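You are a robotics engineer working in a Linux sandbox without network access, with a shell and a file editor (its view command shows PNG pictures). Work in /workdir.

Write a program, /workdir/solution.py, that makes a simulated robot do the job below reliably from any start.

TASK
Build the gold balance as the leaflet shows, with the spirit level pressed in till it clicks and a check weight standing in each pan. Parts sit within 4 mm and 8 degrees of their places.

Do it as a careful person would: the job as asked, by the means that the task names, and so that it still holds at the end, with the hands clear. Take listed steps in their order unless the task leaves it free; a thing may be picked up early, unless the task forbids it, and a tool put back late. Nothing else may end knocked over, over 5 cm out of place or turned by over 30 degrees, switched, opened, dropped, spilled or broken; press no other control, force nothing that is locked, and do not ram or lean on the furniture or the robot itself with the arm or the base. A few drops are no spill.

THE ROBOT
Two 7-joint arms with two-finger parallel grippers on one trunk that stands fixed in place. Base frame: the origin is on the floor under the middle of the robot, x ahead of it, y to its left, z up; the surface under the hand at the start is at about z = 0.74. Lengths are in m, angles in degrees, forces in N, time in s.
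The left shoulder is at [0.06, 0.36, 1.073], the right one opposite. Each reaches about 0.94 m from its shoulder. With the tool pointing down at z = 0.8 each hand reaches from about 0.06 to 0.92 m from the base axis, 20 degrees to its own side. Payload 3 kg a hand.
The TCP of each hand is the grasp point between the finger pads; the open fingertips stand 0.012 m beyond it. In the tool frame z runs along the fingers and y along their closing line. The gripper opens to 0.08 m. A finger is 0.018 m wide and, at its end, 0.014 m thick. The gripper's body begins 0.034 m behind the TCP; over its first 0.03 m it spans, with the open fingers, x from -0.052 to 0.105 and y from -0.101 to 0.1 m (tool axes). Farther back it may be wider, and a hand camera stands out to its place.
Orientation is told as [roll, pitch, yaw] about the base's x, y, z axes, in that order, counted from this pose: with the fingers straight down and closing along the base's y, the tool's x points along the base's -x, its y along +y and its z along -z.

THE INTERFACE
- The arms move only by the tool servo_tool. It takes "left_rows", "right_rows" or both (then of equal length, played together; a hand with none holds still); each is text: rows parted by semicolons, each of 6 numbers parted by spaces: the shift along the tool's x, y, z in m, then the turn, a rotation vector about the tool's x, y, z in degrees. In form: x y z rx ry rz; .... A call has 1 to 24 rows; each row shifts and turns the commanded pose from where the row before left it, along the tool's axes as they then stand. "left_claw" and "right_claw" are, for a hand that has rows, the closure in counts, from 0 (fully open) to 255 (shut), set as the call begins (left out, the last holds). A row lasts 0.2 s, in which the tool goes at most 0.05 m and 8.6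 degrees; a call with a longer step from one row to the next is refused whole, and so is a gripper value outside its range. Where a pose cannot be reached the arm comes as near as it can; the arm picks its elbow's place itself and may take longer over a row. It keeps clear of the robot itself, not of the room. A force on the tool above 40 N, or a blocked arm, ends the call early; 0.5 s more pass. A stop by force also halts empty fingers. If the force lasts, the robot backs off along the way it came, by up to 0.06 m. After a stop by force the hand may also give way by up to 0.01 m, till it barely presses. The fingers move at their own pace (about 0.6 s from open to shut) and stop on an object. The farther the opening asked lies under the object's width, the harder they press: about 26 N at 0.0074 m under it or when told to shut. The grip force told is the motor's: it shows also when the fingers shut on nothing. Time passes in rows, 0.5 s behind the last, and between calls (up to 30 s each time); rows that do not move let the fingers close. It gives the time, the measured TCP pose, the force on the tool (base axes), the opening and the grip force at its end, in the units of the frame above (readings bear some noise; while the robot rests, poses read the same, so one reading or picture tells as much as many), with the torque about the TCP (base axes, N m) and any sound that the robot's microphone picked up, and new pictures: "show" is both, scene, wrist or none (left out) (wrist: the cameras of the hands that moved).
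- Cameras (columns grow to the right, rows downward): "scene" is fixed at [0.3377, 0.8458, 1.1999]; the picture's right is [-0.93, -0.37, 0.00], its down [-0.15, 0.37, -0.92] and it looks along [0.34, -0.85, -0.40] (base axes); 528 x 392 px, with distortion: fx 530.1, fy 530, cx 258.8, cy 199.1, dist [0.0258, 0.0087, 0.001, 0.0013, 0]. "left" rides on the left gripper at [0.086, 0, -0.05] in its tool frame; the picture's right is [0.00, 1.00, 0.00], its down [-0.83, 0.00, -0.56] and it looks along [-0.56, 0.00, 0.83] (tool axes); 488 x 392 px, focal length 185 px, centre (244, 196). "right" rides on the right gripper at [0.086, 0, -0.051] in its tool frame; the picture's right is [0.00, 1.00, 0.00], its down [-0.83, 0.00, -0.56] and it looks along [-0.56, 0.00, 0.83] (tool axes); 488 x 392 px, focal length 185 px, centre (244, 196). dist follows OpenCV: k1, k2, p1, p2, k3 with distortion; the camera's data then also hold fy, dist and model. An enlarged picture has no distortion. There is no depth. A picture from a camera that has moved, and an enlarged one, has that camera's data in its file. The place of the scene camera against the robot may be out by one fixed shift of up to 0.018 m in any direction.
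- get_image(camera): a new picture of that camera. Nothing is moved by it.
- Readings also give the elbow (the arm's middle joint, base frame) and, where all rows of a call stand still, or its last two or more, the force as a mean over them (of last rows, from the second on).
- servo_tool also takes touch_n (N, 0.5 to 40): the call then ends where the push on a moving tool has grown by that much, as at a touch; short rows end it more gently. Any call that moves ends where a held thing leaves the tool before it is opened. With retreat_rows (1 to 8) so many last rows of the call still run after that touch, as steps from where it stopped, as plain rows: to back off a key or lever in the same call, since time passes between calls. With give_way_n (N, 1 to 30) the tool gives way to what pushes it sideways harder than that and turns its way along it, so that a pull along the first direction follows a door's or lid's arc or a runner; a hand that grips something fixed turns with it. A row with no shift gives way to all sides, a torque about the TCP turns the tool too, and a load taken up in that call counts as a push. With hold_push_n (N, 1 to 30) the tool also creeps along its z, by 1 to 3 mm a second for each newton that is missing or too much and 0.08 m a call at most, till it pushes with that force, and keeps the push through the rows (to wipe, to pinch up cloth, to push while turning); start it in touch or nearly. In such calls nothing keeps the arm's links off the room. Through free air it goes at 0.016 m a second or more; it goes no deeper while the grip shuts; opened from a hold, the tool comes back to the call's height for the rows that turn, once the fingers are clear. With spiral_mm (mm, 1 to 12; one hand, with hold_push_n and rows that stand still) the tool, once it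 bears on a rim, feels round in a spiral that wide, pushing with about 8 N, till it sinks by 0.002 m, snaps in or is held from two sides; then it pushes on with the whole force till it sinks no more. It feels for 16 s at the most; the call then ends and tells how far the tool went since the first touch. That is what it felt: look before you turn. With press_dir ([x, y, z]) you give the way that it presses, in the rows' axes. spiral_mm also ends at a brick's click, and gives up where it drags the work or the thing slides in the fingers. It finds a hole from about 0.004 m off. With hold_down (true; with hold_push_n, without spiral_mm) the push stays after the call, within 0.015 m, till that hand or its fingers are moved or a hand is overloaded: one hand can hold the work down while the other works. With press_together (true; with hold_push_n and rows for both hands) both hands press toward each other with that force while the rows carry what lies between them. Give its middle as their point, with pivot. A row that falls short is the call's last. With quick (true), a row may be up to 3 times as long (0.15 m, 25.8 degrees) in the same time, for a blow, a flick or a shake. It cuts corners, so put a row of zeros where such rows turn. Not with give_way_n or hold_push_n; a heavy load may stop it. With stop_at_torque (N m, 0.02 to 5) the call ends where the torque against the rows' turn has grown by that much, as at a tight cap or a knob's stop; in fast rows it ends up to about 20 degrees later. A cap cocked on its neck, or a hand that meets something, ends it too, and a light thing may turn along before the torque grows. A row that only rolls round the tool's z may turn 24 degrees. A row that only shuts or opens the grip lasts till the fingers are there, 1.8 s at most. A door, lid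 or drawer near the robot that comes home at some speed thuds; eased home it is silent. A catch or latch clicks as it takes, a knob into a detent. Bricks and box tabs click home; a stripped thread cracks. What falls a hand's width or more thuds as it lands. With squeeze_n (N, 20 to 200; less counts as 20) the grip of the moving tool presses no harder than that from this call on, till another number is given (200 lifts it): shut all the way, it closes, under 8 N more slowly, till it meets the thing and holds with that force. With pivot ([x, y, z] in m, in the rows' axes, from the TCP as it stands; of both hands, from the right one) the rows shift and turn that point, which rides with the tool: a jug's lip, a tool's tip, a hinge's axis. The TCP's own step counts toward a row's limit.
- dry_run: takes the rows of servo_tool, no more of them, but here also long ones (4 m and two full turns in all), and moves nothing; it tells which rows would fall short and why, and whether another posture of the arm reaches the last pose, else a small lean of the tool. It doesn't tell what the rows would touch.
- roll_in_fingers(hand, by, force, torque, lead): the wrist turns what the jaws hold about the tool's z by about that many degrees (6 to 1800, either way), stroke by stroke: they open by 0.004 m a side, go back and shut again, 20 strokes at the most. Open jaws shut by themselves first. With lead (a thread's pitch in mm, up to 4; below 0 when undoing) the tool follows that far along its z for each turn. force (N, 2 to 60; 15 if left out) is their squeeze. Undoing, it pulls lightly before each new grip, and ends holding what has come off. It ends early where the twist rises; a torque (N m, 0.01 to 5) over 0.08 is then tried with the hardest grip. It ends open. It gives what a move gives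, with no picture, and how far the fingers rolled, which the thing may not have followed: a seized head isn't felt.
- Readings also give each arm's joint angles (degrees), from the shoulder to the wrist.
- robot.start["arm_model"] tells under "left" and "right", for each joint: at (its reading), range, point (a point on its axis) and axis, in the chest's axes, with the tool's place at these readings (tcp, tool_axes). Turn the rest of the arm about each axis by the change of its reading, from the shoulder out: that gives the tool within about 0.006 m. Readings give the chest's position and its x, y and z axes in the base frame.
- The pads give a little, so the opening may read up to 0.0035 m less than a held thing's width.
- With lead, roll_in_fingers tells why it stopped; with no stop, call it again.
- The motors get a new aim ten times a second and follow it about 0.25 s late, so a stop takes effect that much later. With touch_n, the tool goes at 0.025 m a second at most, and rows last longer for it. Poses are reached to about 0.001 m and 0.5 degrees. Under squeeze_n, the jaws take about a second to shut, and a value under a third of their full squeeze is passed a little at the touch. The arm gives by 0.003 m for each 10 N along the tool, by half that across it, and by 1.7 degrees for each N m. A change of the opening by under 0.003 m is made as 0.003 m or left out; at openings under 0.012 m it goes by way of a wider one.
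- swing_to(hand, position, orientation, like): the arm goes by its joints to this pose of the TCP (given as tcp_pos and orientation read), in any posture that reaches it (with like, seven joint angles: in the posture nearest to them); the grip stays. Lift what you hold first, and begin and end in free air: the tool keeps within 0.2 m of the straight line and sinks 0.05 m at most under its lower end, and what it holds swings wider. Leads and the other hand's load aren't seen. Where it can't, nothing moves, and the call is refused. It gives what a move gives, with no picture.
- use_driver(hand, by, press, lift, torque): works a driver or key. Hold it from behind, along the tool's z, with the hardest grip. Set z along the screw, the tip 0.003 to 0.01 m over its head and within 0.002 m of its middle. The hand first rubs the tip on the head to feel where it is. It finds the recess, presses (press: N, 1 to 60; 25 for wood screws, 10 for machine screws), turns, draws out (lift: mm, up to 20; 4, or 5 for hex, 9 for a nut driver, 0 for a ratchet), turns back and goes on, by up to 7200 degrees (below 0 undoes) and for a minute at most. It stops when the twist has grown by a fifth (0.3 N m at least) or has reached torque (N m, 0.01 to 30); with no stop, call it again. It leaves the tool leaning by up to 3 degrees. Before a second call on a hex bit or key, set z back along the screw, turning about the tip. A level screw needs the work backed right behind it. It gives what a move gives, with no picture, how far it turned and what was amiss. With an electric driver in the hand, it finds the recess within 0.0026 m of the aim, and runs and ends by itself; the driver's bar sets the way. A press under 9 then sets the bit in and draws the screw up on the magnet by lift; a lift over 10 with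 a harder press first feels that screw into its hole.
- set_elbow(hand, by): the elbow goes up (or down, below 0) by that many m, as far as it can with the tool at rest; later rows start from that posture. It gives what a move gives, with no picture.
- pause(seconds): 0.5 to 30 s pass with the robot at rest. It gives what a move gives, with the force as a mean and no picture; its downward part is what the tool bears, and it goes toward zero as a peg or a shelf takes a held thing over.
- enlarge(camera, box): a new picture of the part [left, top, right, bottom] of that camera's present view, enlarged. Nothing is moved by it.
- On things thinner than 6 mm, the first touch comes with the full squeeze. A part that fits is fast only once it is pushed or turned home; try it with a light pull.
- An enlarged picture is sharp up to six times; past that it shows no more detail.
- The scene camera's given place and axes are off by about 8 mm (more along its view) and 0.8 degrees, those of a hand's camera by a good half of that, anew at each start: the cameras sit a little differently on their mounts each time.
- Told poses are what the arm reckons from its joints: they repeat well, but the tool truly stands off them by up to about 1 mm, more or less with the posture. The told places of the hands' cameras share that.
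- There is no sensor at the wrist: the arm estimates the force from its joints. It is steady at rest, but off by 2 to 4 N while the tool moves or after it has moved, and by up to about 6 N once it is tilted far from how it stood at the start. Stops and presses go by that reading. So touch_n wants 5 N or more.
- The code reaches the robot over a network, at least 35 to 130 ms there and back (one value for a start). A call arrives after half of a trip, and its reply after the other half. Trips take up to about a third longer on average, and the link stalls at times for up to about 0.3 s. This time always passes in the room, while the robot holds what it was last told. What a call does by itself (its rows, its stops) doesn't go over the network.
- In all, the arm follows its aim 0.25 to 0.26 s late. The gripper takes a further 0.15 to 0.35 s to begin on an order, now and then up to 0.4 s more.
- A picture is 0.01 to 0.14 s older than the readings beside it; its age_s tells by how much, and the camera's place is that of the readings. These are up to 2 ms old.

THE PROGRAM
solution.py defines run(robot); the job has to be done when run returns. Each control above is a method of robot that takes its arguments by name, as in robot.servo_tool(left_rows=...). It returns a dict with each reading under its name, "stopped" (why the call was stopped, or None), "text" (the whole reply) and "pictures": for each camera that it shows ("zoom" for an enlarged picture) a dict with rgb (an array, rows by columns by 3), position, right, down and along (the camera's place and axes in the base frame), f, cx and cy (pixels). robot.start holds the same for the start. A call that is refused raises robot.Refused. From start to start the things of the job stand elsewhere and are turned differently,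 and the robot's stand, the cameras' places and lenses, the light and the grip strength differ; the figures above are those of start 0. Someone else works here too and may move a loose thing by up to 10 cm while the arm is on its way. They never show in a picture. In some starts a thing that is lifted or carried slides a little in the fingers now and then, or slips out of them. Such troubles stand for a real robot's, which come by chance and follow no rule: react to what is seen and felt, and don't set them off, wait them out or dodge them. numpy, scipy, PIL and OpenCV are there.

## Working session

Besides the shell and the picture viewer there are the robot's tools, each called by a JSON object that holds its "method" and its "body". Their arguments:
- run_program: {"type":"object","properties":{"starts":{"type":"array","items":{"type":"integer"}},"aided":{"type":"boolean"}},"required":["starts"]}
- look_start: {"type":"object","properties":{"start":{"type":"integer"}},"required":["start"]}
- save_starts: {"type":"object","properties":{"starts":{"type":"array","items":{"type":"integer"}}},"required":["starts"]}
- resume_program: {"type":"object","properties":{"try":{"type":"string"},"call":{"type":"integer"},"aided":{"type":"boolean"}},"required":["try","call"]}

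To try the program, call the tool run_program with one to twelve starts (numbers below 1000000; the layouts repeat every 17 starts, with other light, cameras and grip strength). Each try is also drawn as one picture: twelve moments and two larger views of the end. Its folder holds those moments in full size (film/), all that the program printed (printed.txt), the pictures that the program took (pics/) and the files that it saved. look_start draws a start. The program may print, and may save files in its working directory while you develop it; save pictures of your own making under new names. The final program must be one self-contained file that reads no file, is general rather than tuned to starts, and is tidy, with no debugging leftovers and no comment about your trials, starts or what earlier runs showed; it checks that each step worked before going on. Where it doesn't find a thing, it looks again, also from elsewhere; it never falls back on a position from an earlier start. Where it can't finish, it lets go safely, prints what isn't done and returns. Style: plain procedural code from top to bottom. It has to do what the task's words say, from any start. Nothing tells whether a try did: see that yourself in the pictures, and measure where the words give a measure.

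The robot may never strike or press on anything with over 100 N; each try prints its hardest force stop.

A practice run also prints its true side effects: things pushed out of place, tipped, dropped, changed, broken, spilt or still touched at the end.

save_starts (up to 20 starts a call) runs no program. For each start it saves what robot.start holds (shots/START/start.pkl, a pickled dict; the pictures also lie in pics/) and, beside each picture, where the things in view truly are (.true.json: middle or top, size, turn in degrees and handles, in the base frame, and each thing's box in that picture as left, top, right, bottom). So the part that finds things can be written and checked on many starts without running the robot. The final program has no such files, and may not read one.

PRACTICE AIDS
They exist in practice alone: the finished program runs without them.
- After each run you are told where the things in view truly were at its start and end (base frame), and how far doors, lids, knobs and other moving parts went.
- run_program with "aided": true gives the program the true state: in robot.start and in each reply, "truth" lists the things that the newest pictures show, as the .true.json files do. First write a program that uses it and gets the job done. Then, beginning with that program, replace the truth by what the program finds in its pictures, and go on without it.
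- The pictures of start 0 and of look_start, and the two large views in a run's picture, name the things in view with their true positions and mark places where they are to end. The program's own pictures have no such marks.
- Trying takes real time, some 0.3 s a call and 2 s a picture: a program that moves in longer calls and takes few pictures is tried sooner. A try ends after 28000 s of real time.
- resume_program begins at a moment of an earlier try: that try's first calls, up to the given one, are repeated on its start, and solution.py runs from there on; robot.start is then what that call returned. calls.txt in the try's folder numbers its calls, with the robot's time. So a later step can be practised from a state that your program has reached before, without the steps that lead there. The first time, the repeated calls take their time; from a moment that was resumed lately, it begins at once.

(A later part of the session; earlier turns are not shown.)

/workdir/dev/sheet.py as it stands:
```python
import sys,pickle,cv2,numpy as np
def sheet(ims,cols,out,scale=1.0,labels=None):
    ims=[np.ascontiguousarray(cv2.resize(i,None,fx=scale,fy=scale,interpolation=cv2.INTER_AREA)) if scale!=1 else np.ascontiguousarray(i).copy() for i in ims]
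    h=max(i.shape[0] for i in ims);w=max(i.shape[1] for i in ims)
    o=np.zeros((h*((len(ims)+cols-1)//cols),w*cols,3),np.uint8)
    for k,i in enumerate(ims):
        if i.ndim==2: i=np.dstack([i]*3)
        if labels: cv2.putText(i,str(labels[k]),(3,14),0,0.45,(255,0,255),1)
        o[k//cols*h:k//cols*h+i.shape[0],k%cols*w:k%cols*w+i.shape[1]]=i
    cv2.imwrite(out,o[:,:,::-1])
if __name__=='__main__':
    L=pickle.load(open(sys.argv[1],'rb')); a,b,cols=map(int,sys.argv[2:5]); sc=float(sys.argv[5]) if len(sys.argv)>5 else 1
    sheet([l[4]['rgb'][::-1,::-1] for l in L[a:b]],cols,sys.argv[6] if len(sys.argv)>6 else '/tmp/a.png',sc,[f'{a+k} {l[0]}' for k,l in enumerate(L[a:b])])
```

View /tmp/scenes.png

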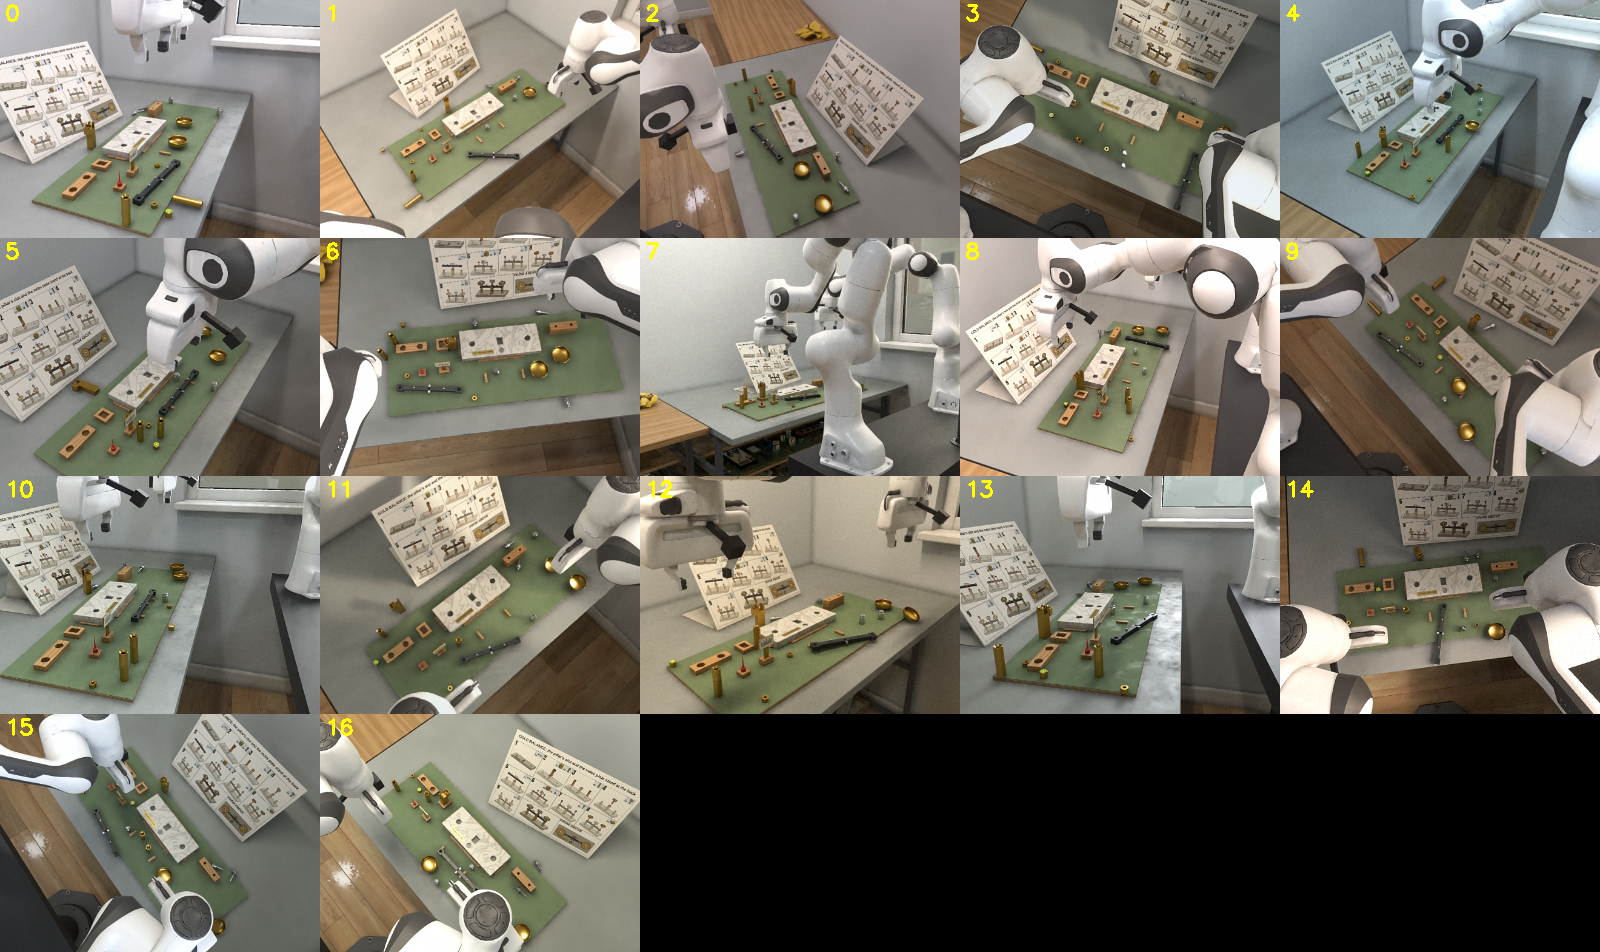

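```bash
cd /workdir; head -c 1500 runs/011_start15/calls.txt; echo; ls runs/011_start15 runs/011_start15/film; cat runs/011_start15/printed.txt | tail -3; cat shots/13/pics/000_scene.json; python - <<'E'
import cv2,numpy as np
a=cv2.imread('/workdir/shots/13/pics/000_scene.png');b=cv2.imread('/workdir/shots/7/pics/000_scene.png')
cv2.imwrite('/tmp/two.png',cv2.resize(np.hstack([a,b]),None,fx=1.6,fy=1.6))
E
```

```text
1 2.5 s servo_tool
2 5.1 s servo_tool
3 6.6 s servo_tool
4 9.8 s servo_tool
5 9.8 s enlarge
6 9.9 s enlarge
7 11.8 s servo_tool
8 11.9 s enlarge
9 11.9 s enlarge
10 13.9 s servo_tool
11 13.9 s enlarge
12 14.0 s enlarge
13 15.9 s servo_tool
14 16.0 s enlarge
15 16.1 s enlarge
16 18.0 s servo_tool
17 18.1 s enlarge
18 18.1 s enlarge
19 20.1 s servo_tool
20 20.1 s enlarge
21 20.2 s enlarge
22 22.1 s servo_tool
23 22.2 s enlarge
24 22.2 s enlarge
25 24.2 s servo_tool
26 24.2 s enlarge
27 24.3 s enlarge
28 26.2 s servo_tool
29 26.3 s enlarge
30 26.3 s enlarge
31 28.3 s servo_tool
32 28.4 s enlarge
33 28.4 s enlarge
34 30.4 s servo_tool
35 30.4 s enlarge
36 30.4 s enlarge
37 32.4 s servo_tool
38 32.5 s enlarge
39 32.5 s enlarge
40 36.9 s servo_tool
41 41.7 s servo_tool
42 41.7 s enlarge
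43 44.3 s servo_tool
44 44.3 s enlarge
45 49.0 s servo_tool
46 49.0 s enlarge
47 51.8 s servo_tool
48 51.9 s enlarge
49 54.7 s servo_tool
50 54.7 s enlarge
51 59.5 s servo_tool
52 59.5 s enlarge
53 63.9 s servo_tool
54 64.0 s enlarge
55 70.8 s servo_tool
56 75.1 s servo_tool
57 75.2 s enlarge
58 77.7 s servo_tool
59 77.8 s enlarge
60 82.5 s servo_tool
61 82.5 s enlarge
62 85.2 s servo_tool
63 85.3 s enlarge
64 88.0 s servo_tool
65 88.1 s enlarge
66 92.9 s servo_tool
67 92.9 s enlarge
68 97.5 s servo_tool
69 97.5 s enlarge
70 100.8 s servo_tool
71 101.5 s enlarge
72 106.2 s servo_tool
73 107.0 s enlarge
74 111.5 s servo_tool
75 111.8 s enlarge
76 120.3 s servo_tool
77 121.0 s enlarge
78 126.6 s servo
runs/011_start15:
calls.txt
dev.pkl
film
film.png
log.txt
pics
printed.txt
solution.py

runs/011_start15/film:
00_0s.png
01_37s.png
02_71s.png
03_120s.png
04_182s.png
05_275s.png
06_360s.png
07_516s.png
08_715s.png
09_940s.png
10_1049s.png
11_1221s.png
The balance is built.
{"position": [0.359, 0.7951, 1.0899], "right": [-0.9785, -0.2064, 0.0], "down": [-0.065, 0.3083, -0.9491], "along": [0.1959, -0.9286, -0.3151], "f": 506.1, "cx": 258.8, "cy": 199.1, "fy": 506.0, "dist": [0.0258, 0.0087, 0.001, 0.0013, 0], "model": "radial", "age_s": 0.016}
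```

View /tmp/two.png

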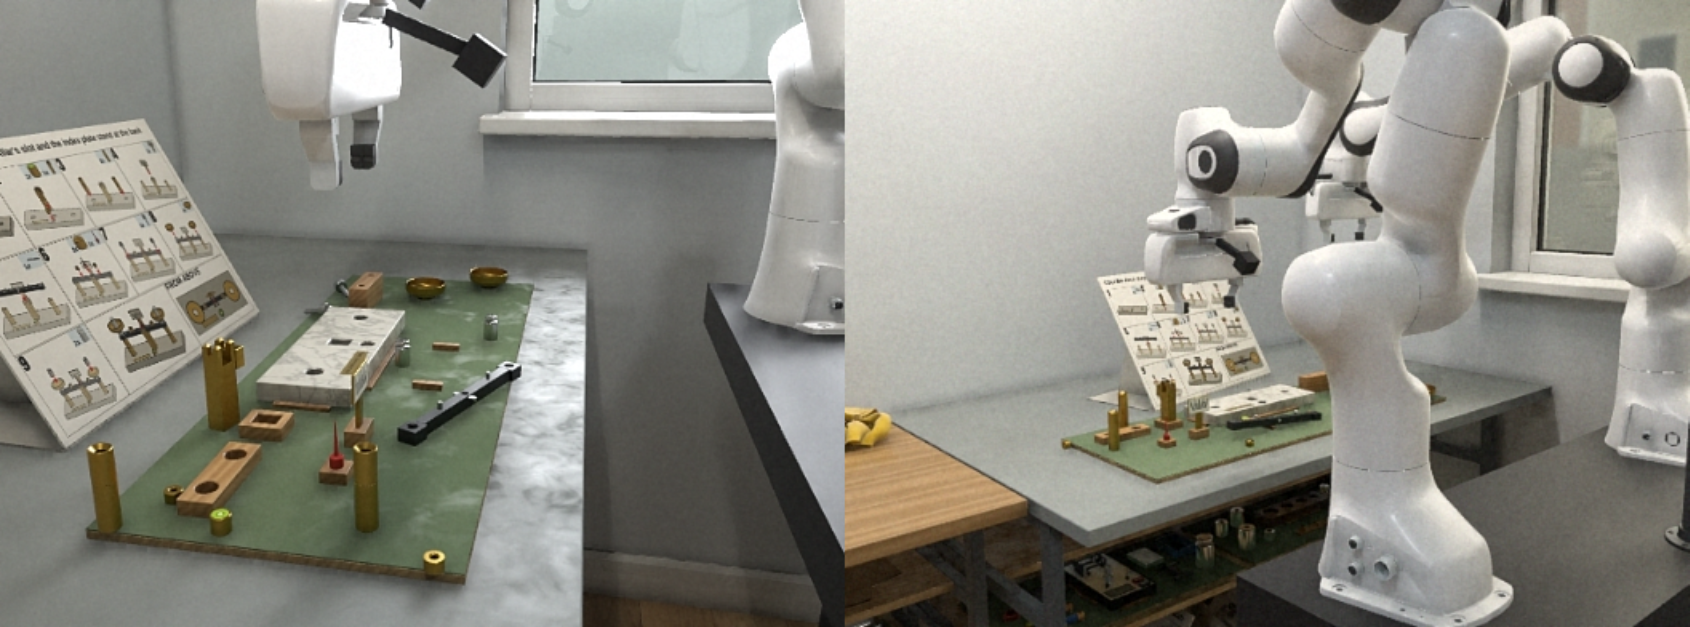

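```bash
cd /workdir; python - <<'E'
import json,numpy as np
c=json.load(open('shots/13/pics/000_scene.json'))
def ray(u,v): return np.array(c['right'])*(u-c['cx'])/c['f']+np.array(c['down'])*(v-c['cy'])/c['f']+np.array(c['along'])
P=np.array(c['position'])
for n,(u,v),z in [('table front right',(587/1.6,250/1.6),0.74),('table back r',(215/1.6,235/1.6),0.74),('table front near',(583/1.6,600/1.6),.74),('skirting foot',(660/1.6,598/1.6),0)]:
    r=ray(u,v); print(n,P+r*(z-P[2])/r[2])
for n,(u,v) in [('sill',(480/1.6,120/1.6))]:
    r=ray(u,v); print(n,P+r*(-0.68-P[1])/r[1])
E
ls runs/011_start15/pics | head -8; cat runs/011_start15/pics/$(ls runs/011_start15/pics | grep json | sed -n 20p) | head -c 600; ls -la runs/011_start15/.link 2>/dev/null; cat dev/load.py; sed -n '/^STEP/,$p' runs/011_start15/log.txt | grep -E "STEP|plan|call" | grep -v "hand): touch" | cut -c1-150
```

```text
table front right [ 0.34774593 -0.69364877  0.74      ]
table back r [ 1.07305877 -0.670601    0.74      ]
table front near [0.34228461 0.3261011  0.74      ]
skirting foot [ 0.14920944 -0.70568726  0.        ]
sill [ 0.54997119 -0.68        0.9708913 ]
000_left.json
000_left.png
000_right.json
000_right.png
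000_scene.json
000_scene.png
006_zoom.json
006_zoom.png
{"position": [0.6964, 0.4706, 1.0348], "right": [-0.0022, 1.0, -0.0022], "down": [0.7156, 0.0031, 0.6985], "along": [0.6985, -0.0001, -0.7156], "f": 370.5, "cx": 244.0, "cy": 354.0, "age_s": 0.035}import glob,pickle,sys,os,time,json
sys.path.insert(0,'/workdir/dev')
from sheet import sheet
for _f in sorted(glob.glob('/workdir/src/*.py')): exec(compile(open(_f).read(),_f,'exec'))
exec(open('/workdir/dev/hooks.py').read())
np.set_printoptions(precision=2,suppress=True,linewidth=200)
def truth(s):
    seen={}
    for c in ['scene','left','right']:
        for t in json.load(open(f'/workdir/shots/{s%17}/pics/000_{c}.true.json'))['things']: seen[(t['name'],tuple(t['centre']))]=t
    return list(seen.values())
def true_base(s):
    return pose(np.array([t for t in truth(s) if t['name']=='red pointer'][0]['centre'])*[1,1,0]+[0.075,-0.26,0.773])
NAMES={'balance pillar':'pillar','gold balance beam':'beam','index plate':'plate','red pointer':'pointer','guide post':'post','trim collar':'collar','pan carrier':'carrier','brass pan':'pan','check weight':'weight','spirit level':'level'}
def draw(view,things,scale=1,col=(255,0,255)):
    im=cv2.resize(view['rgb'],None,fx=scale,fy=scale,interpolation=cv2.INTER_CUBIC)
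    for kind,T in things:
        p,t,b=outline(SHAPES[kind],apply(inv(T),camera_of(view)[:3,3]))
        for (u,v),k in zip((project(view,apply(T,p))+0.5)*scale-0.5,b):
            if abs(u)<5000 and abs(v)<5000: cv2.circle(im,(int(u*16),int(v*16)),14,col if k else (0,255,255),-1,cv2.LINE_AA,4)
    return im
def at_middle(kind,c,R=np.eye(4)):
    return pose(c)@R@pose(-SHAPES[kind]['middle'])
def calib_from(L,s):
    for h in HANDS:
        V=[make_view(h,l[4]) for l in L if l[0]=='calib' and l[1]==h]
        MOUNT_FIX[h]=np.eye(4)
        W=[make_view(h,l[4]) for l in L if l[0]=='survey' and l[1]==h]
        W=[v for v in W if in_picture(v,project(v,apply(true_base(s),np.array([[0,0.05 if h=='left' else -0.05,0]]))))[0]]
        z,m,g,M,res=solve_mount([V[2]]+V[:2]+V[3:]+W,true_base(s))
        idx=np.sort(M[:,0]); print(s,h,round(z*1000,2),round(m*1000,3),g[:3]*1000,np.degrees(g[3:6]),np.array([norm(np.median(res[idx==i],0)) for i in np.unique(idx)]))
def load_run(s,fix=True):
    L=pickle.load(open(glob.glob(f'/workdir/runs/00[78]_start{s}/log.pkl')[0],'rb'))
    F=pickle.load(open('/workdir/dev/fixes.pkl','rb'))[s]
    for h in HANDS: MOUNT_FIX[h]=F[h] if fix else np.eye(4)
    return L
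STARTS=[0,1,2,3,5,6,7,10,12,13,14,15,16]
STEP spirit level 380.7
plan level left final 2.07 w16 grip [0 0 17] lean1 tw-32 -> lean0 tw8 
plan level left final 2.03 w16 grip [0 0 17] lean0 tw-21 -> lean0 tw8 
STEP pillar 499.1
plan pillar left final 0.79 w18 grip [1 0 53] lean0 tw101 -> lean0 tw29 
STEP left post 536.5
plan post left final 0.49 w18 grip [0 0 44] lean0 tw-14 -> lean0 tw-22 
STEP right post 576.3
plan post left final 0.16 w18 grip [0 0 36] lean0 tw-3 -> lean0 tw-9 
STEP index plate 617.1
plan plate left final 1.11 w3 grip [0 -1 58] lean2 tw-74 -> lean0 tw-61 
STEP beam 652.3
plan beam left final 2.32 w11 grip [0 55 15] lean10 tw-66 -> lean10 tw-57 
STEP left collar 695.1
plan collar left final 3.0 w15 grip [0 0 15] lean1 tw-1 -> lean0 tw4 
STEP right collar 735.1
plan collar left final 2.22 w15 grip [0 0 14] lean1 tw39 -> lean0 tw55 
STEP pointer 774.2
plan pointer left final 3.7 w12 grip [0 -1 24] lean15 tw-2 -> lean15 tw30 
STEP left carrier 818.8
plan carrier right STOP [536 -35 752] t80 7.9 w7 grip [-11 0 17] lean30 tw-70 -> lean30 tw-81 
plan carrier right final 7.8 w18 grip [-7 0 45] lean35 tw97 -> lean45 tw-37 short6
STEP right carrier 913.3
plan carrier right STOP [518 -42 752] t80 3.5 w7 grip [-10 0 21] lean11 tw13 -> lean15 tw54 
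plan carrier right final 7.0 w18 grip [-7 0 45] lean39 tw52 -> lean40 tw-2 short6
plan carrier right final 7.2 w18 grip [-7 0 45] lean35 tw52 -> lean45 tw-2 short6
STEP left pan 1028.7
plan pan right final 0.71 w58 grip [0 0 21] lean5 tw-4 -> lean5 tw8 
STEP right pan 1070.4
plan pan right final 1.39 w58 grip [0 0 21] lean19 tw-67 -> lean10 tw-2 
STEP left weight 1111.5
plan weight left final 1.21 w18 grip [0 0 26] lean1 tw-1 -> lean0 tw0 
  call {} | the right forearm leant on something, up to 59 N / hardest press of base, trunk or arm so far: 45 N / row 15 (right hand): the arm was blo
  call {'left_claw': 166} | hardest press of base, trunk or arm so far: 45 N
  call {'touch_n': 8} | hardest press of base, trunk or arm so far: 45 N
  call {'left_claw': 255} | hardest press of base, trunk or arm so far: 45 N
  call {} | the right forearm leant on something, up to 166 N / hardest press of base, trunk or arm so far: 163 N / row 3 (right hand): the arm was bl
  call {} | the right forearm leant on something, up to 89 N / hardest press of base, trunk or arm so far: 163 N
  call {'touch_n': 8} | the right forearm leant on something, up to 77 N / hardest press of base, trunk or arm so far: 163 N
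  call {'left_claw': 166} | the right forearm leant on something, up to 78 N / hardest press of base, trunk or arm so far: 163 N
  call {} | the right forearm leant on something, up to 83 N / hardest press of base, trunk or arm so far: 163 N
  call {'left_claw': 0} | the right forearm leant on something, up to 77 N / hardest press of base, trunk or arm so far: 163 N
  call {'left_claw': 0} | the right forearm leant on something, up to 79 N / hardest press of base, trunk or arm so far: 163 N
  call {'left_claw': 0} | the right forearm leant on something, up to 79 N / hardest press of base, trunk or arm so far: 163 N
STEP right weight 1166.3
plan weight right final 1.23 w18 grip [0 0 26] lean2 tw5 -> lean0 tw-2 
  call {} | the right forearm leant on something, up to 124 N / hardest press of base, trunk or arm so far: 163 N / row 3 (right hand): the arm was bl
  call {'right_claw': 166} | the right forearm leant on something, up to 36 N / hardest press of base, trunk or arm so far: 163 N
  call {'touch_n': 8} | hardest press of base, trunk or arm so far: 163 N
  call {'right_claw': 255} | hardest press of base, trunk or arm so far: 163 N
  call {} | hardest press of base, trunk or arm so far: 163 N
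  call {} | hardest press of base, trunk or arm so far: 163 N
  call {'touch_n': 8} | hardest press of base, trunk or arm so far: 163 N
  call {'right_claw': 166} | hardest press of base, trunk or arm so far: 163 N
  call {} | hardest press of base, trunk or arm so far: 163 N
  call {'right_claw': 0} | hardest press of base, trunk or arm so far: 163 N
  call {'right_claw': 0} | hardest press of base, trunk or arm so far: 163 N
  call {'right_claw': 0} | hardest press of base, trunk or arm so far: 163 N
  call {} | hardest press of base, trunk or arm so far: 163 N
  call {} | the right forearm leant on something, up to 57 N / hardest press of base, trunk or arm so far: 163 N / row 14 (right hand): the arm was bl
  call {'left_claw': 0, 'right_claw': 0} | the right forearm leant on something, up to 34 N / hardest press of base, trunk or arm so far: 163 N
```

```bash
cd /workdir; python - <<'E'
import pickle,numpy as np
s=pickle.load(open('shots/0/start.pkl','rb'))
m=s['arm_model']
print(type(m), m.keys())
for k,v in m['right'].items(): print(k,v)
print([ (k) for k in s.keys()])
E
sed -n '1,/^STEP pillar/p' runs/011_start14/log.txt | grep -v "hand): touch" | cut -c1-230 | head -50
```

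```text
<class 'dict'> dict_keys(['left', 'right'])
at [13.52, 15.49, 4.56, 102.47, -1.41, 62.04, 18.53]
range [[-164.0, 164.0], [-99.0, 99.0], [-164.0, 164.0], [6.0, 174.0], [-164.0, 164.0], [-33.0, 179.0], [-209.0, 119.0]]
point [[0.06, -0.36, 0.0], [0.06, -0.36, 0.0], [0.1421, -0.3403, 0.3045], [0.2176, -0.3154, 0.2825], [0.5765, -0.197, 0.1757], [0.5765, -0.197, 0.1757], [0.66, -0.169, 0.0687]]
axis [[0.0, 0.0, 1.0], [-0.2337, 0.9723, 0.0], [0.2597, 0.0624, 0.9637], [-0.3075, 0.9513, 0.0212], [0.8377, 0.2813, -0.4681], [-0.3186, 0.9479, -0.0005], [0.0009, -0.0003, -1.0]]
slides [False, False, False, False, False, False, False]
tcp [0.6601, -0.169, -0.0313]
tool_axes [[-1.0, -0.0008, -0.0009], [-0.0008, 1.0, -0.0003], [0.0009, -0.0003, -1.0]]
['stopped', 'text', 't', 'left_tcp_pos', 'left_orientation', 'left_ft_force', 'left_moment', 'left_grip_width', 'left_gripper_force', 'left_joint angles', 'left_elbow', 'right_tcp_pos', 'right_orientation', 'right_ft_force', 'right_moment', 'right_grip_width', 'right_gripper_force', 'right_joint angles', 'right_elbow', 'chest position', 'chest axes', 'pictures', 'arm_model']
calib left 0.77 0.00 0.68 <[-3.2 0.94 -0.10] [0.05 0.14 0.40]> <[728.3 -88.2 773.4] [-0.01 0.00 -0.09]> 8
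calib right 0.77 0.00 0.71 <[8.0 -0.37 9.9] [0.01 0.01 -0.25]> <[728.1 -89.1 772.5] [-0.00 0.00 -0.00]> 12
found@62 pan38(534,-243,t2) pan38(651,-299,t1) bea30(553,-57,t1) poi52(654,171,t0) pil23(829,-16,t1) pos35(858,190,t90) pos41(640,46,t0) pla25(654,101,t0) lev39(730,137,t4) col38(628,247,t2) col35(565,-182,t5) car13(870,-275,t113)
located@62 right pan pan 0.71 [651.4 -299.5 760.6] err[0.36 -0.51 -0.37] tilt 0/0
located@65 right carrier carrier 0.31 [877.3 -250.6 750.2] err[58.3 -19.6 -2.76] tilt 88/63
located@68 right weight weight 0.59 [716.5 -270.4 764.1] err[0.46 -0.39 0.14] tilt 0/0
located@71 right pan pan 0.73 [534.4 -243.4 760.6] err[0.39 -0.39 -0.43] tilt 0/0
located@74 right collar collar 0.85 [565.6 -182.5 753.9] err[0.59 -0.51 -0.08] tilt 1/0
located@77 right weight weight 0.50 [558.6 -134.6 764.0] err[0.65 -0.63 -0.03] tilt 2/0
located@80 right carrier weight 0.45 [896.2 -121.8 794.0] err[180.2 148.2 30.0] tilt 50/0
located@83 right beam beam 0.57 [553.3 -56.4 760.0] err[0.33 -0.39 0.00] tilt 2/0
located@86 right pillar pillar 0.70 [829.1 -15.8 781.9] err[0.07 -0.85 -1.12] tilt 0/0
located@89 left post post 0.83 [640.2 45.9 782.8] err[0.18 -0.13 -0.16] tilt 0/0
located@92 left plate plate 0.81 [652.0 101.5 786.5] err[0.03 -0.54 -0.52] tilt 2/2
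located@95 left level level 0.85 [730.1 137.6 757.0] err[0.09 -0.40 1.03] tilt 0/0
located@98 left pointer pointer 0.75 [653.3 171.7 777.3] err[0.26 -0.31 0.27] tilt 0/0
located@101 left post post 0.68 [858.2 189.9 748.5] err[0.17 -1.09 -0.49] tilt 90/90
located@104 left collar collar 0.87 [628.1 247.4 754.2] err[0.10 -0.56 0.24] tilt 1/0
found@131 car13(442,-246,t93) car13(443,-441,t84)
located@131 right carrier weight 0.25 [432.2 -421.8 756.6] err[-125.8 -287.8 -7.4] tilt 146/0
located@134 right carrier weight 0.27 [429.4 -267.8 755.8] err[-128.6 -133.8 -8.2] tilt 58/0
found@161 car12(875,-140,t76) car13(870,-243,t119)
located@161 right carrier carrier 0.41 [894.2 -227.7 783.1] err[75.2 3.3 30.1] tilt 16/63
located@164 right carrier carrier 0.36 [879.9 -164.7 750.1] err[64.9 16.3 -3.9] tilt 84/69
found@191 car14(872,-272,t80) car12(874,-113,t124) wei27(559,-135,t2) wei24(716,-270,t2)
located@191 right carrier weight 0.57 [890.3 -250.1 799.3] err[174.3 19.9 35.3] tilt 122/0
located@194 right weight weight 0.60 [716.3 -270.4 764.1] err[0.29 -0.40 0.09] tilt 0/0
located@197 right weight weight 0.49 [558.5 -134.6 764.2] err[0.50 -0.61 0.21] tilt 1/0
located@200 right carrier weight 0.41 [894.0 -135.5 792.5] err[178.0 134.5 28.5] tilt 64/0
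found@227 car12(867,-324,t120) car13(871,-268,t111)
located@227 right carrier weight 0.35 [883.3 -349.3 790.0] err[167.3 -79.3 26.0] tilt 126/0
located@230 right carrier weight 0.39 [888.7 -285.9 802.1] err[172.7 -15.9 38.1] tilt 100/0
found@257 car14(443,-143,t91) car14(443,-268,t92)
located@257 right carrier weight 0.20 [433.5 -290.3 754.6] err[-124.5 -156.3 -9.4] tilt 131/0
located@260 right carrier carrier 0.24 [439.1 -118.8 750.1] err[-375.9 62.2 -3.9] tilt 89/69
STEP spirit level 1068.1
found@287 car12(867,-329,t122) car13(870,-276,t113)
located@287 right carrier weight 0.51 [885.9 -353.0 798.6] err[169.9 -83.0 34.6] tilt 119/0
located@290 right carrier weight 0.37 [890.5 -285.3 798.5] err[174.5 -15.3 34.5] tilt 101/0
found@317 car15(443,-440,t82) car13(443,-377,t92)
located@317 right carrier weight 0.20 [431.7 -433.2 748.3] err[-126.3 -299.2 -15.7] tilt 98/0
located@320 right carrier weight 0.22 [432.7 -384.2 749.9] err[-125.3 -250.2 -14.1] tilt 92/0
found@347 car13(875,-135,t76) car12(872,-157,t124)
located@347 right carrier weight 0.49 [894.9 -132.0 793.8] err[178.9 138.0 29.8] tilt 84/0
located@350 right carrier carrier 0.34 [880.9 -158.6 749.7] err[65.9 22.4 -4.3] tilt 83/69
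found@377 car13(871,-273,t111) car13(870,-295,t113) wei24(716,-271,t1) wei26(559,-135,t2)
located@377 right carrier weight 0.39 [886.9 -297.1 790.8] err[170.9 -27.1 26.8] tilt 61/0
located@380 right carrier carrier 0.30 [876.5 -247.7 751.1] err[57.5 -16.7 -1.94] tilt 84/63
located@383 right weight weight 0.58 [716.3 -270.2 764.1] err[0.29 -0.24 0.12] tilt 0/0
located@386 right weight weight 0.50 [558.5 -134.7 764.1] err[0.54 -0.69 0.11] tilt 3/0
```

```bash
cd /workdir; cat src/30_fit.py src/35_search.py
```

```text
# ---------------------------------------------------------------- fitting a shape to pictures

def edge_offsets(view, pixels, normals, reach):
    """How far along its normal the likeliest edge lies from each pixel, and how clear it is (0 to 1)."""
    if 'smooth' not in view:
        view['smooth'] = cv2.GaussianBlur(np.sqrt(view['rgb'].astype(np.float32) + 8), (0, 0), 0.9)
        view['grain'] = float(np.median(norm(view['smooth'][:, 2:] - view['smooth'][:, :-2], axis=2)))
    steps = np.arange(-int(reach) - 3, int(reach) + 4)
    across = pixels[:, None] + steps[:, None] * normals[:, None]
    tangents = normals[:, None, ::-1] * [1, -1]
    colours = sum(sample(view['smooth'], across + k * tangents) for k in (-2, 0, 2)) / 3
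    slope = norm(colours[:, 2:] - colours[:, :-2], axis=2)
    before, here, after = slope[:, :-2], slope[:, 1:-1], slope[:, 2:]
    offsets = steps[2:-2] + np.clip(peak_shift(before, here, after), -0.5, 0.5)
    strength = np.maximum(here - 1.2 * view['grain'], 0) * ((here >= before) & (here > after))
    clarity = strength / (strength + 0.35)
    rows, best = np.arange(len(pixels)), (clarity * np.exp(-(offsets / reach) ** 2)).argmax(1)
    return offsets[rows, best], clarity[rows, best]


def edge_readings(shape, where, view, reach, cover):
    """For the shape's edges in one view: points, the way across each edge, its offset, clarity and weight."""
    camera = camera_of(view)
    eye = camera[:3, 3]
    points, tangents, bounding = outline(shape, apply(inv(where), eye))
    points, tangents = apply(where, points), tangents @ where[:3, :3].T
    pixels = project(view, points)
    keep = in_picture(view, pixels, 5)
    if keep.any():
        keep[keep] = ~hidden_by(list(cover) + view.get('own hand', []), points[keep], eye)
    if not keep.any():
        return np.zeros((0, 9))
    points, tangents, pixels = points[keep], tangents[keep], pixels[keep]
    across = unit(np.cross(tangents, points - eye))
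    normals = unit(project(view, points + 0.1 * MM * tangents) - pixels)[:, ::-1] * [1, -1]
    scale = ((project(view, points + 0.1 * MM * across) - pixels) * normals).sum(1) / (0.1 * MM)
    offsets, clarity = edge_offsets(view, pixels, normals, max(1.5, reach * np.median(abs(scale))))
    return np.c_[points, across, offsets * scale / (scale ** 2 + 1), clarity, np.where(bounding[keep], 1.0, 0.25)]


def fit(kind, guess, views, cover=(), slack=(5, 5, 5, 10, 10, 10), frame=np.eye(4), reaches=(2, 1.2, 0.7, 0.5)):
    """The pose near the guess at which the shape's edges lie best on those of the views, and how well (0 to 1).

    slack tells how far it may be from the guess, in mm along and degrees about the frame's axes."""
    shape, axes = SHAPES[kind], frame[:3, :3]
    slack = np.r_[np.array(slack[:3]) * MM, np.radians(slack[3:])]
    about = pose(apply(guess, shape['middle']), axes)
    change, where, quality = np.zeros(6), guess, 0.0
    for reach in np.repeat(reaches, 2) * MM:
        readings = np.vstack([edge_readings(shape, where, view, reach, cover) for view in views])
        if len(readings) < 12:
            return guess, 0.0
        across, (offsets, clarity, weights) = readings[:, 3:6], readings[:, 6:].T
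        rates = np.c_[across @ axes, np.cross(readings[:, :3] - apply(where, shape['middle']), across) @ axes]
        stiffness = np.diag(slack ** -2.0)
        if shape['round']:
            spin = np.r_[np.zeros(3), where[:3, 2] @ axes]
            stiffness = stiffness + 1e4 * np.outer(spin, spin)
        step = np.zeros(6)
        for _ in range(4):
            trust = weights * clarity / (1 + ((offsets - rates @ step) / (0.4 * reach)) ** 2) / (0.6 * MM) ** 2
            step = np.linalg.solve(rates.T * trust @ rates + stiffness, rates.T * trust @ offsets - stiffness @ change)
        change += step
        where = about @ nudge(change) @ inv(about) @ guess
        quality = np.average(clarity * np.exp(-((offsets - rates @ step) / reach) ** 2), weights=weights)
    return where, quality


# ---------------------------------------------------------------- searching pictures for things

def cells_of(points):
    """Indices of points in a height map, whose cells are 1 mm wide."""
    cells = np.rint((points[..., :2] - MAP_CORNER) / MM).astype(int)
    return np.clip(cells[..., 0], 0, MAP_SIZE[0] - 1), np.clip(cells[..., 1], 0, MAP_SIZE[1] - 1)


def table_height():
    return FIXTURES['base'][2, 3] + TABLE_TOP * MM if FIXTURES else TABLE_ABOUT


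def height_map(things, under=None):
    """The height of the things, a list of (kind, pose), as seen from above; on the table or on another map."""
    heights = np.full(MAP_SIZE, table_height() if under is None else under, np.float32)
    for kind, where in things:
        for planes, corners in zip(SHAPES[kind]['planes'], SHAPES[kind]['corners']):
            rows, cols = cells_of(apply(where, corners))
            patch = np.s_[rows.min():rows.max() + 1, cols.min():cols.max() + 1]
            x, y = np.mgrid[patch] * MM + MAP_CORNER[:, None, None]
            enters, leaves = ray_spans(planes[None], apply(inv(where), np.dstack([x, y, 0 * x])), where[2, :3])
            heights[patch] = np.maximum(heights[patch], np.where(enters < leaves, leaves, 0)[..., 0])
    return heights


def set_down(kind, poses, heights):
    """The poses, each raised or lowered till the part rests on the height map."""
    points = apply_each(poses, evenly(SHAPES[kind]['skin'], 100))
    poses[:, 2, 3] += (heights[cells_of(points)] - points[..., 2]).max(1)
    return poses


def colour_maps(rgb):
    """How much each pixel looks like each material, from 0 to 1."""
    red, green, blue = cv2.split(cv2.GaussianBlur(rgb.astype(np.float32), (0, 0), 1.0) + 6)
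    top = np.maximum(np.maximum(red, green), blue)
    yellow = (np.minimum(red, green) - blue) / top
    mat = ramp((green - (red + blue) / 2) / top, 0.07, 0.13) * ramp(green / red, 0.9, 1.0) * ramp(yellow, 0.45, 0.35)
    grey = ramp((red - blue) / top, 0.4, 0.25) * (1 - 0.7 * mat)
    around = cv2.medianBlur(np.minimum(top, 255).astype(np.uint8), 61) + np.float32(1)
    return dict(mat=mat, grey=grey, brass=ramp(yellow, 0.3, 0.46), red=ramp((red - green) / top, 0.35, 0.5),
                lime=ramp(yellow, 0.25, 0.4) * ramp(green / red, 0.95, 1.05), dark=ramp(top / around, 0.65, 0.4),
                black=grey * ramp(top / around, 0.95, 0.7))


def edge_field(rgb):
    """Thin, sharp edges as vectors whose angle is twice that of the edge's normal and whose length is up to 1."""
    shades = np.sqrt(rgb.astype(np.float32) + 8)
    fine, coarse = (np.gradient(cv2.GaussianBlur(shades, (0, 0), blur), axis=(0, 1)) for blur in (0.8, 3))
    squares = ((fine[1] + 1j * fine[0]) ** 2).sum(2)
    slope, angle = np.sqrt(abs(squares)), np.angle(squares)
    pixels = np.dstack(np.mgrid[:rgb.shape[0], :rgb.shape[1]][::-1])
    across = np.dstack([np.cos(angle / 2), np.sin(angle / 2)])
    ridge = (slope >= sample(slope, pixels + across)) & (slope > sample(slope, pixels - across))
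    strength = np.maximum(slope - norm(np.dstack(coarse), axis=2) - 1.5 * np.median(slope), 0) * ridge
    return np.dstack([np.cos(angle), np.sin(angle)]) * (strength / (strength + 0.12))[..., None]


def search_maps(view):
    """The view with maps of its materials and of its edges, without the edges of the board and the base."""
    field = edge_field(view['rgb'])
    for kind in ('base', 'board'):
        points, tangents, _ = outline(SHAPES[kind], apply(inv(FIXTURES[kind]), camera_of(view)[:3, 3]))
        ends = project(view, apply(FIXTURES[kind], points[:, None] + 2 * MM * tangents[:, None] * [[-1], [1]]))
        cv2.polylines(field, list(ends[in_picture(view, ends[:, 0], -9)].round().astype(np.int32)), False, (0, 0), 2)
    maps = colour_maps(view['rgb']) | {blur: cv2.GaussianBlur(field, (0, 0), blur) * 2.3 * blur for blur in BLURS}
    maps['steel'] = maps['grey'] * ramp(cv2.GaussianBlur(norm(field, axis=2), (0, 0), 2), 0.02, 0.09)
    return view | maps


def explain_away(views, kind, where):
    """Wipes a thing that was found off the views' maps."""
    for view in views:
        mask = np.zeros(view['rgb'].shape[:2], np.uint8)
        for corners in SHAPES[kind]['corners']:
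            pixels = np.clip(project(view, apply(where, corners)), -9999, 9999)
            cv2.fillConvexPoly(mask, cv2.convexHull(pixels.round().astype(np.int32)), 1)
        mask = cv2.dilate(mask, np.ones((5, 5))) > 0
        for name in ('brass', 'steel', 'black', 'red') + (() if kind == 'leaflet' else BLURS):
            view[name][mask] *= 0.5 if kind == 'leaflet' else 0


def evenly(points, count):
    return points[np.linspace(0, len(points) - 1, count).astype(int)]


@functools.lru_cache(None)
def stencil(kind, polar, azimuth):
    """As seen from a direction: points of a shape's outline, the next points along it, and points in and beside it."""
    shape = SHAPES[kind]
    eye = shape['middle'] + (turn('z', azimuth) @ turn('y', polar + 1))[:3, 2] * 0.33
    points, tangents, bounding = outline(shape, eye)
    picks = evenly(np.repeat(np.arange(len(points)), np.where(bounding, 4, 1)), 36)
    points, tangents = points[picks], tangents[picks]
    across = unit(np.cross(tangents, points - eye)) * 3.5 * MM
    beside = np.r_[points + across, points - across]
    enters, leaves = ray_spans(shape['planes'], beside, unit(eye - beside))
    outside = evenly(beside[(enters > leaves).all(1)], 14)
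    return np.r_[points, points + MM * tangents, shape['inside'], outside].astype(np.float32)


def likeness(kind, poses, views, blur):
    """For each pose, how well the views show the shape's outline and material there (0 to about 0.6)."""
    shape, total, shown = SHAPES[kind], np.zeros(len(poses)), np.zeros(len(poses))
    middles = poses[:, :3, :3] @ shape['middle'] + poses[:, :3, 3]
    for view in views:
        camera = camera_of(view)
        near = np.flatnonzero(in_picture(view, project(view, middles), -max(shape['size']) * view['f']))
        for some in np.array_split(near, len(near) // 4000 + 1) if len(near) else []:
            axes = poses[some, :3, :3]
            sight = unit(np.einsum('nji,nj->ni', axes, camera[:3, 3] - middles[some]))
            azimuth = np.arctan2(sight[:, 1], sight[:, 0])
            if shape['round']:
                axes, azimuth = axes @ Rotation.from_rotvec(np.outer(azimuth, UP)).as_matrix(), 0 * azimuth
            steps = np.rint(np.degrees([np.arccos(sight[:, 2]), azimuth % (2 * np.pi)]) / [[10], [20]]).astype(int)
            keys, index = np.unique(steps[0] * 100 + steps[1], return_inverse=True)
            points = np.array([stencil(kind, key // 100 * 10, key % 100 * 20) for key in keys])[index]
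            local = points @ (axes.transpose(0, 2, 1) @ camera[:3, :3]).astype(np.float32)
            local += ((poses[some, :3, 3] - camera[:3, 3]) @ camera[:3, :3])[:, None]
            pixels = local[..., :2] / local[..., 2:] * np.float32(view['f']) + view['centre'].astype(np.float32)
            on, along, inside, outside = np.split(pixels, [36, 72, 84], 1)
            (u, v), field, seen = np.moveaxis(along - on, 2, 0), sample(view[blur], on), in_picture(view, on)
            edges = (field[..., 0] * (v * v - u * u) - field[..., 1] * 2 * u * v) / (u * u + v * v + 1e-6)
            material = view[MATERIAL[kind]]
            colour = (0.2 + 0.8 * sample(material, inside).mean(1)) * (1 - 0.6 * sample(material, outside).mean(1))
            total[some] += (np.clip(edges, -0.1, 0.8) * seen).mean(1) * colour
            shown[some] += seen.mean(1)
    return total / (shown + 0.6)


def best_apart(kind, poses, scores, count, gap):
    """The best poses, of which no two are alike: about as far apart as the gap at some point of the shape."""
    shape = SHAPES[kind]
    probes = shape['middle'] + np.r_[np.diag(shape['size']), -np.diag(shape['size'])] / 2
    order = np.argsort(-scores)[:6000]
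    places = (poses[order, :3, :3] @ probes.T + poses[order, :3, 3:])[..., [2, 5] if shape['round'] else slice(6)]
    chosen = []
    while len(order) and len(chosen) < count:
        chosen.append(order[0])
        others = norm(places - places[0], axis=1).max(1) > gap
        order, places = order[others], places[others]
    return poses[chosen], scores[chosen]


def improve(kind, poses, views, heights, shift, angles, blur):
    """For each pose, the best of a cloud of poses about it, each resting on the height map."""
    middle = SHAPES[kind]['middle']
    changes = np.r_[np.zeros((1, 5)), np.random.default_rng(len(poses)).normal(size=(79, 5))]
    cloud = np.repeat(poses[:, None], len(changes), 1)
    cloud[..., :3, :3] = Rotation.from_rotvec(changes[:, 2:] * angles, degrees=True).as_matrix() @ cloud[..., :3, :3]
    cloud[..., :3, 3] += (poses[:, None, :3, :3] - cloud[..., :3, :3]) @ middle
    cloud[..., :2, 3] += changes[:, :2] * shift
    cloud = set_down(kind, cloud.reshape(-1, 4, 4), heights)
    scores = likeness(kind, cloud, views, blur)
    best = scores.reshape(len(poses), -1).argmax(1) + np.arange(len(poses)) * len(changes)
    return cloud[best], scores[best]


def poses_at(kind, spots, rests, yaws):
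    """Each way to rest, at each yaw, with the shape's middle over each spot."""
    turns = np.array([turn('z', yaw) @ rest for rest in rests
                      for yaw in (yaws[:1] if SHAPES[kind]['round'] and abs(rest[2, 2]) > 0.999 else yaws)])
    poses = np.repeat(turns[None] @ pose(-SHAPES[kind]['middle']), len(spots), 0)
    poses[..., :2, 3] += spots[:, None, :2]
    return poses.reshape(-1, 4, 4)


def likely_spots(kind, views, heights, area, count):
    """The spots in an area (x0, x1, y0, y1) at which the views show most of the part's material."""
    spots = np.mgrid[area[0]:area[1]:3.5 * MM, area[2]:area[3]:3.5 * MM].transpose(1, 2, 0)
    points = np.dstack([spots, heights[cells_of(spots)] + 10 * MM])
    total, shown = 0, 0.5
    for view in views:
        pixels = project(view, points)
        total = total + sample(cv2.GaussianBlur(view[MATERIAL[kind]], (0, 0), 4), pixels) * in_picture(view, pixels)
        shown = shown + in_picture(view, pixels)
    sign = np.where(heights[cells_of(spots)] < heights.min() + 50 * MM, total / shown, 0)
    sign = sign / (0.1 + ndimage.maximum_filter(sign, 7)) * (sign > 0.12)
    return spots.reshape(-1, 2)[np.argsort(-sign.ravel())[:min(count, (sign > 0).sum())]]


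def in_holders(kind, area=(-9, 9, -9, 9)):
    """The poses in which a kind of part can stand in the board's holders in an area."""
    places = [FIXTURES['board'] @ pose(np.array(place) * MM) for place in HOLDERS.get(kind, [()])[0]]
    return np.array([place @ turn('z', yaw) for place in places for yaw in ((0, 180) if kind == 'pillar' else (0,))
                     if area[0] < place[0, 3] < area[1] and area[2] < place[1, 3] < area[3]]).reshape(-1, 4, 4)


def search(kind, views, heights, area):
    """The likeliest poses of a kind of part in an area, with their likeness, best first."""
    step = min(22.5, np.degrees(14 * MM / max(SHAPES[kind]['size'])))
    yaws = np.arange(0, 180 if kind in ('beam', 'collar') else 360, step)
    spots = likely_spots(kind, views, heights, area, 80000 // (len(yaws) * len(RESTS[kind])))
    poses = np.zeros((0, 4, 4))
    if len(spots):
        poses = set_down(kind, poses_at(kind, spots, RESTS[kind], yaws), heights)
        poses, scores = best_apart(kind, poses, likeness(kind, poses, views, BLURS[0]), 60, 8 * MM)
        for count, shift, blur in [(40, 2, BLURS[0]), (24, 1.3, BLURS[1]), (16, 0.8, BLURS[1]), (10, 0.5, BLURS[1])]:
            angles = shift * step * np.array([0.35, 0.35, 0.2])
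            poses, scores = best_apart(kind, *improve(kind, poses, views, heights, shift * MM, angles, blur), count, 5 * MM)
    held = in_holders(kind, area)
    favour = np.r_[np.ones(len(poses)), np.full(len(held), 3 if kind == 'plate' else 1.5)]
    scores = likeness(kind, np.r_[poses, held], views, BLURS[1]) * favour
    return best_apart(kind, np.r_[poses, held], scores, 12, 5 * MM)


def find_board(views):
    """The pose of the job board, from the outline of its green mat."""
    height = TABLE_ABOUT + (BOARD_TOP - TABLE_TOP) * MM
    x, y = np.mgrid[0.2:1.1:2 * MM, -0.7:0.7:2 * MM]
    points, green, shown = np.dstack([x, y, 0 * x + height]), 0, 1e-3
    for view in views:
        pixels = project(view, points)
        green = green + sample(colour_maps(view['rgb'])['mat'], pixels) * in_picture(view, pixels)
        shown = shown + in_picture(view, pixels)
    labels, count = ndimage.label(ndimage.binary_opening(green / shown > 0.5, iterations=2))
    if not count:
        return None
    mat = labels == np.bincount(labels.ravel())[1:].argmax() + 1
    centre, sides, angle = cv2.minAreaRect(points[mat][:, :2].astype(np.float32))
    if abs(np.sort(sides) - SHAPES['board']['size'][:2]).max() > 0.04:
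        return None
    middle = SHAPES['board']['middle']
    return pose((*centre, height)) @ turn('z', (angle + 45) % 90 - 45) @ pose((-middle[0], -middle[1], -BOARD_TOP * MM))


def find_leaflet(views):
    """The pose of the leaflet behind the board, and its likeness."""
    base = FIXTURES['base']
    spots = apply(base, np.mgrid[0.15:0.4:6 * MM, -0.3:0.3:6 * MM, 0:1].reshape(3, -1).T)
    poses = poses_at('leaflet', spots, RESTS['leaflet'], np.arange(-27, 28, 3))
    poses[:, 2, 3] = table_height()
    poses, scores = best_apart('leaflet', poses, likeness('leaflet', poses, views, 2.5), 20, 10 * MM)
    for shift, blur in [(4, 2.5), (2, 2.5), (1, 1.2)]:
        poses, scores = improve('leaflet', poses, views, height_map([]), shift * MM, [0, 0, shift / 3], blur)
    return poses[scores.argmax()], scores.max()


def find_parts(kinds, views, heights, area, ruled_out=()):
    """Finds a part for each of the kinds, look-alikes together; gives (kind, pose, likeness) for those that show."""
    found = []
    for group in LOOK_ALIKES:
        wanted = [kind for kind in kinds if kind in group]
        sites = []
        for kind in dict.fromkeys(wanted):
            for where, score in zip(*search(kind, views, heights, area)):
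                middle = apply(where, SHAPES[kind]['middle'])
                if any(norm((middle - spot)[:2]) < 15 * MM for spot in ruled_out):
                    continue
                apart = max(17 * MM, 0.45 * max(SHAPES[kind]['size'][:2]))
                site = next((site for site in sites if norm((site['middle'] - middle)[:2]) < apart), None)
                if site is None:
                    sites.append(site := dict(middle=middle))
                site.setdefault(kind, (kind, where, score))
        table = [[site.get(kind, (kind, None, 0)) for site in sites] for kind in wanted]
        scores = np.array([[entry[2] for entry in row] for row in table]).reshape(len(wanted), len(sites))
        for row, col in zip(*linear_sum_assignment(scores, maximize=True)):
            if scores[row, col] > 0.06:
                found.append(table[row][col])
                explain_away(views, *table[row][col][:2])
    return found


def sign_of(kind, where, maps):
    """How far the spots that tell a part's ends apart show as they should (-1 to 1; 0 where none can be seen)."""
    total, weight = 0.0, 0.05
    for (colour, places, facing), view in itertools.product(SIGNS.get(kind, ()), maps):
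        points = apply(where, np.array(places) * MM)
        square = ramp(unit(camera_of(view)[:3, 3] - points.mean(0)) @ where[:3, :3] @ facing, 0.2 + 0.25 * (colour == 'dark'), 0.7)
        total += square * (2 * sample(view[colour], project(view, points)[None]).mean() - 1)
        weight += square
    return total / weight


def end_for_end(kind, where):
    middle = SHAPES[kind]['middle']
    return where @ pose(middle) @ turn('z' if kind == 'plate' else 'y', 180) @ pose(-middle)


def squared_up(kind, where):
    """The pose turned about the part's middle till its axis is exactly upright, level or upside down."""
    middle, axis = SHAPES[kind]['middle'], where[:3, 2]
    direction = UP * np.sign(axis[2]) if abs(axis[2]) > 0.7 else unit(axis * [1, 1, 0])
    return turned_onto(where @ pose(middle), 2, direction) @ pose(-middle)


def best_fit(guesses, views, maps, cover):
    """Fits each guess, a (kind, pose), to close views; gives the best kind, its pose and its merit."""
    results = []
    for kind, guess in guesses:
        where, quality = fit(kind, guess, views, cover, (4, 4, 4, 10, 10, 10), reaches=(2.5, 1.3, 0.7, 0.5))
        results.append((kind, where, quality + 0.15 * sign_of(kind, where, maps)))
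        if kind in ('level', 'post', 'plate', 'weight') and quality > 0.3:
            where, quality = fit(kind, end_for_end(kind, where), views, cover, (4, 4, 4, 10, 10, 10), reaches=(0.7, 0.5))
            results.append((kind, where, quality + 0.15 * sign_of(kind, where, maps)))
    return max(results, key=lambda result: result[2])


def close_maps(views, point):
    """Search maps of close views, at the scale of the survey's."""
    scales = [view['f'] * MM / norm(camera_of(view)[:3, 3] - point) for view in views]
    return [search_maps(shrunk(view, max(1.0, scale / 1.6))) for view, scale in zip(views, scales)]


def identify(kinds, guess, views, cover):
    """Which of the kinds the close views show near the guess, a (kind, pose); with its pose and merit."""
    middle = apply(guess[1], SHAPES[guess[0]]['middle'])
    maps, heights = close_maps(views, middle), height_map(FIXTURES.items())
    for kind, where in cover:
        if kind not in FIXTURES:
            explain_away(maps, kind, where)
    guesses = [guess, (guess[0], squared_up(*guess))]
    for kind in kinds:
        poses, scores = search(kind, maps, heights, (middle[:2, None] + [-22 * MM, 22 * MM]).ravel())
        guesses += [(kind, where) for where in poses[:2]] + [(kind, squared_up(kind, where)) for where in poses[:1]]
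    return best_fit(guesses, views, maps, cover)
```

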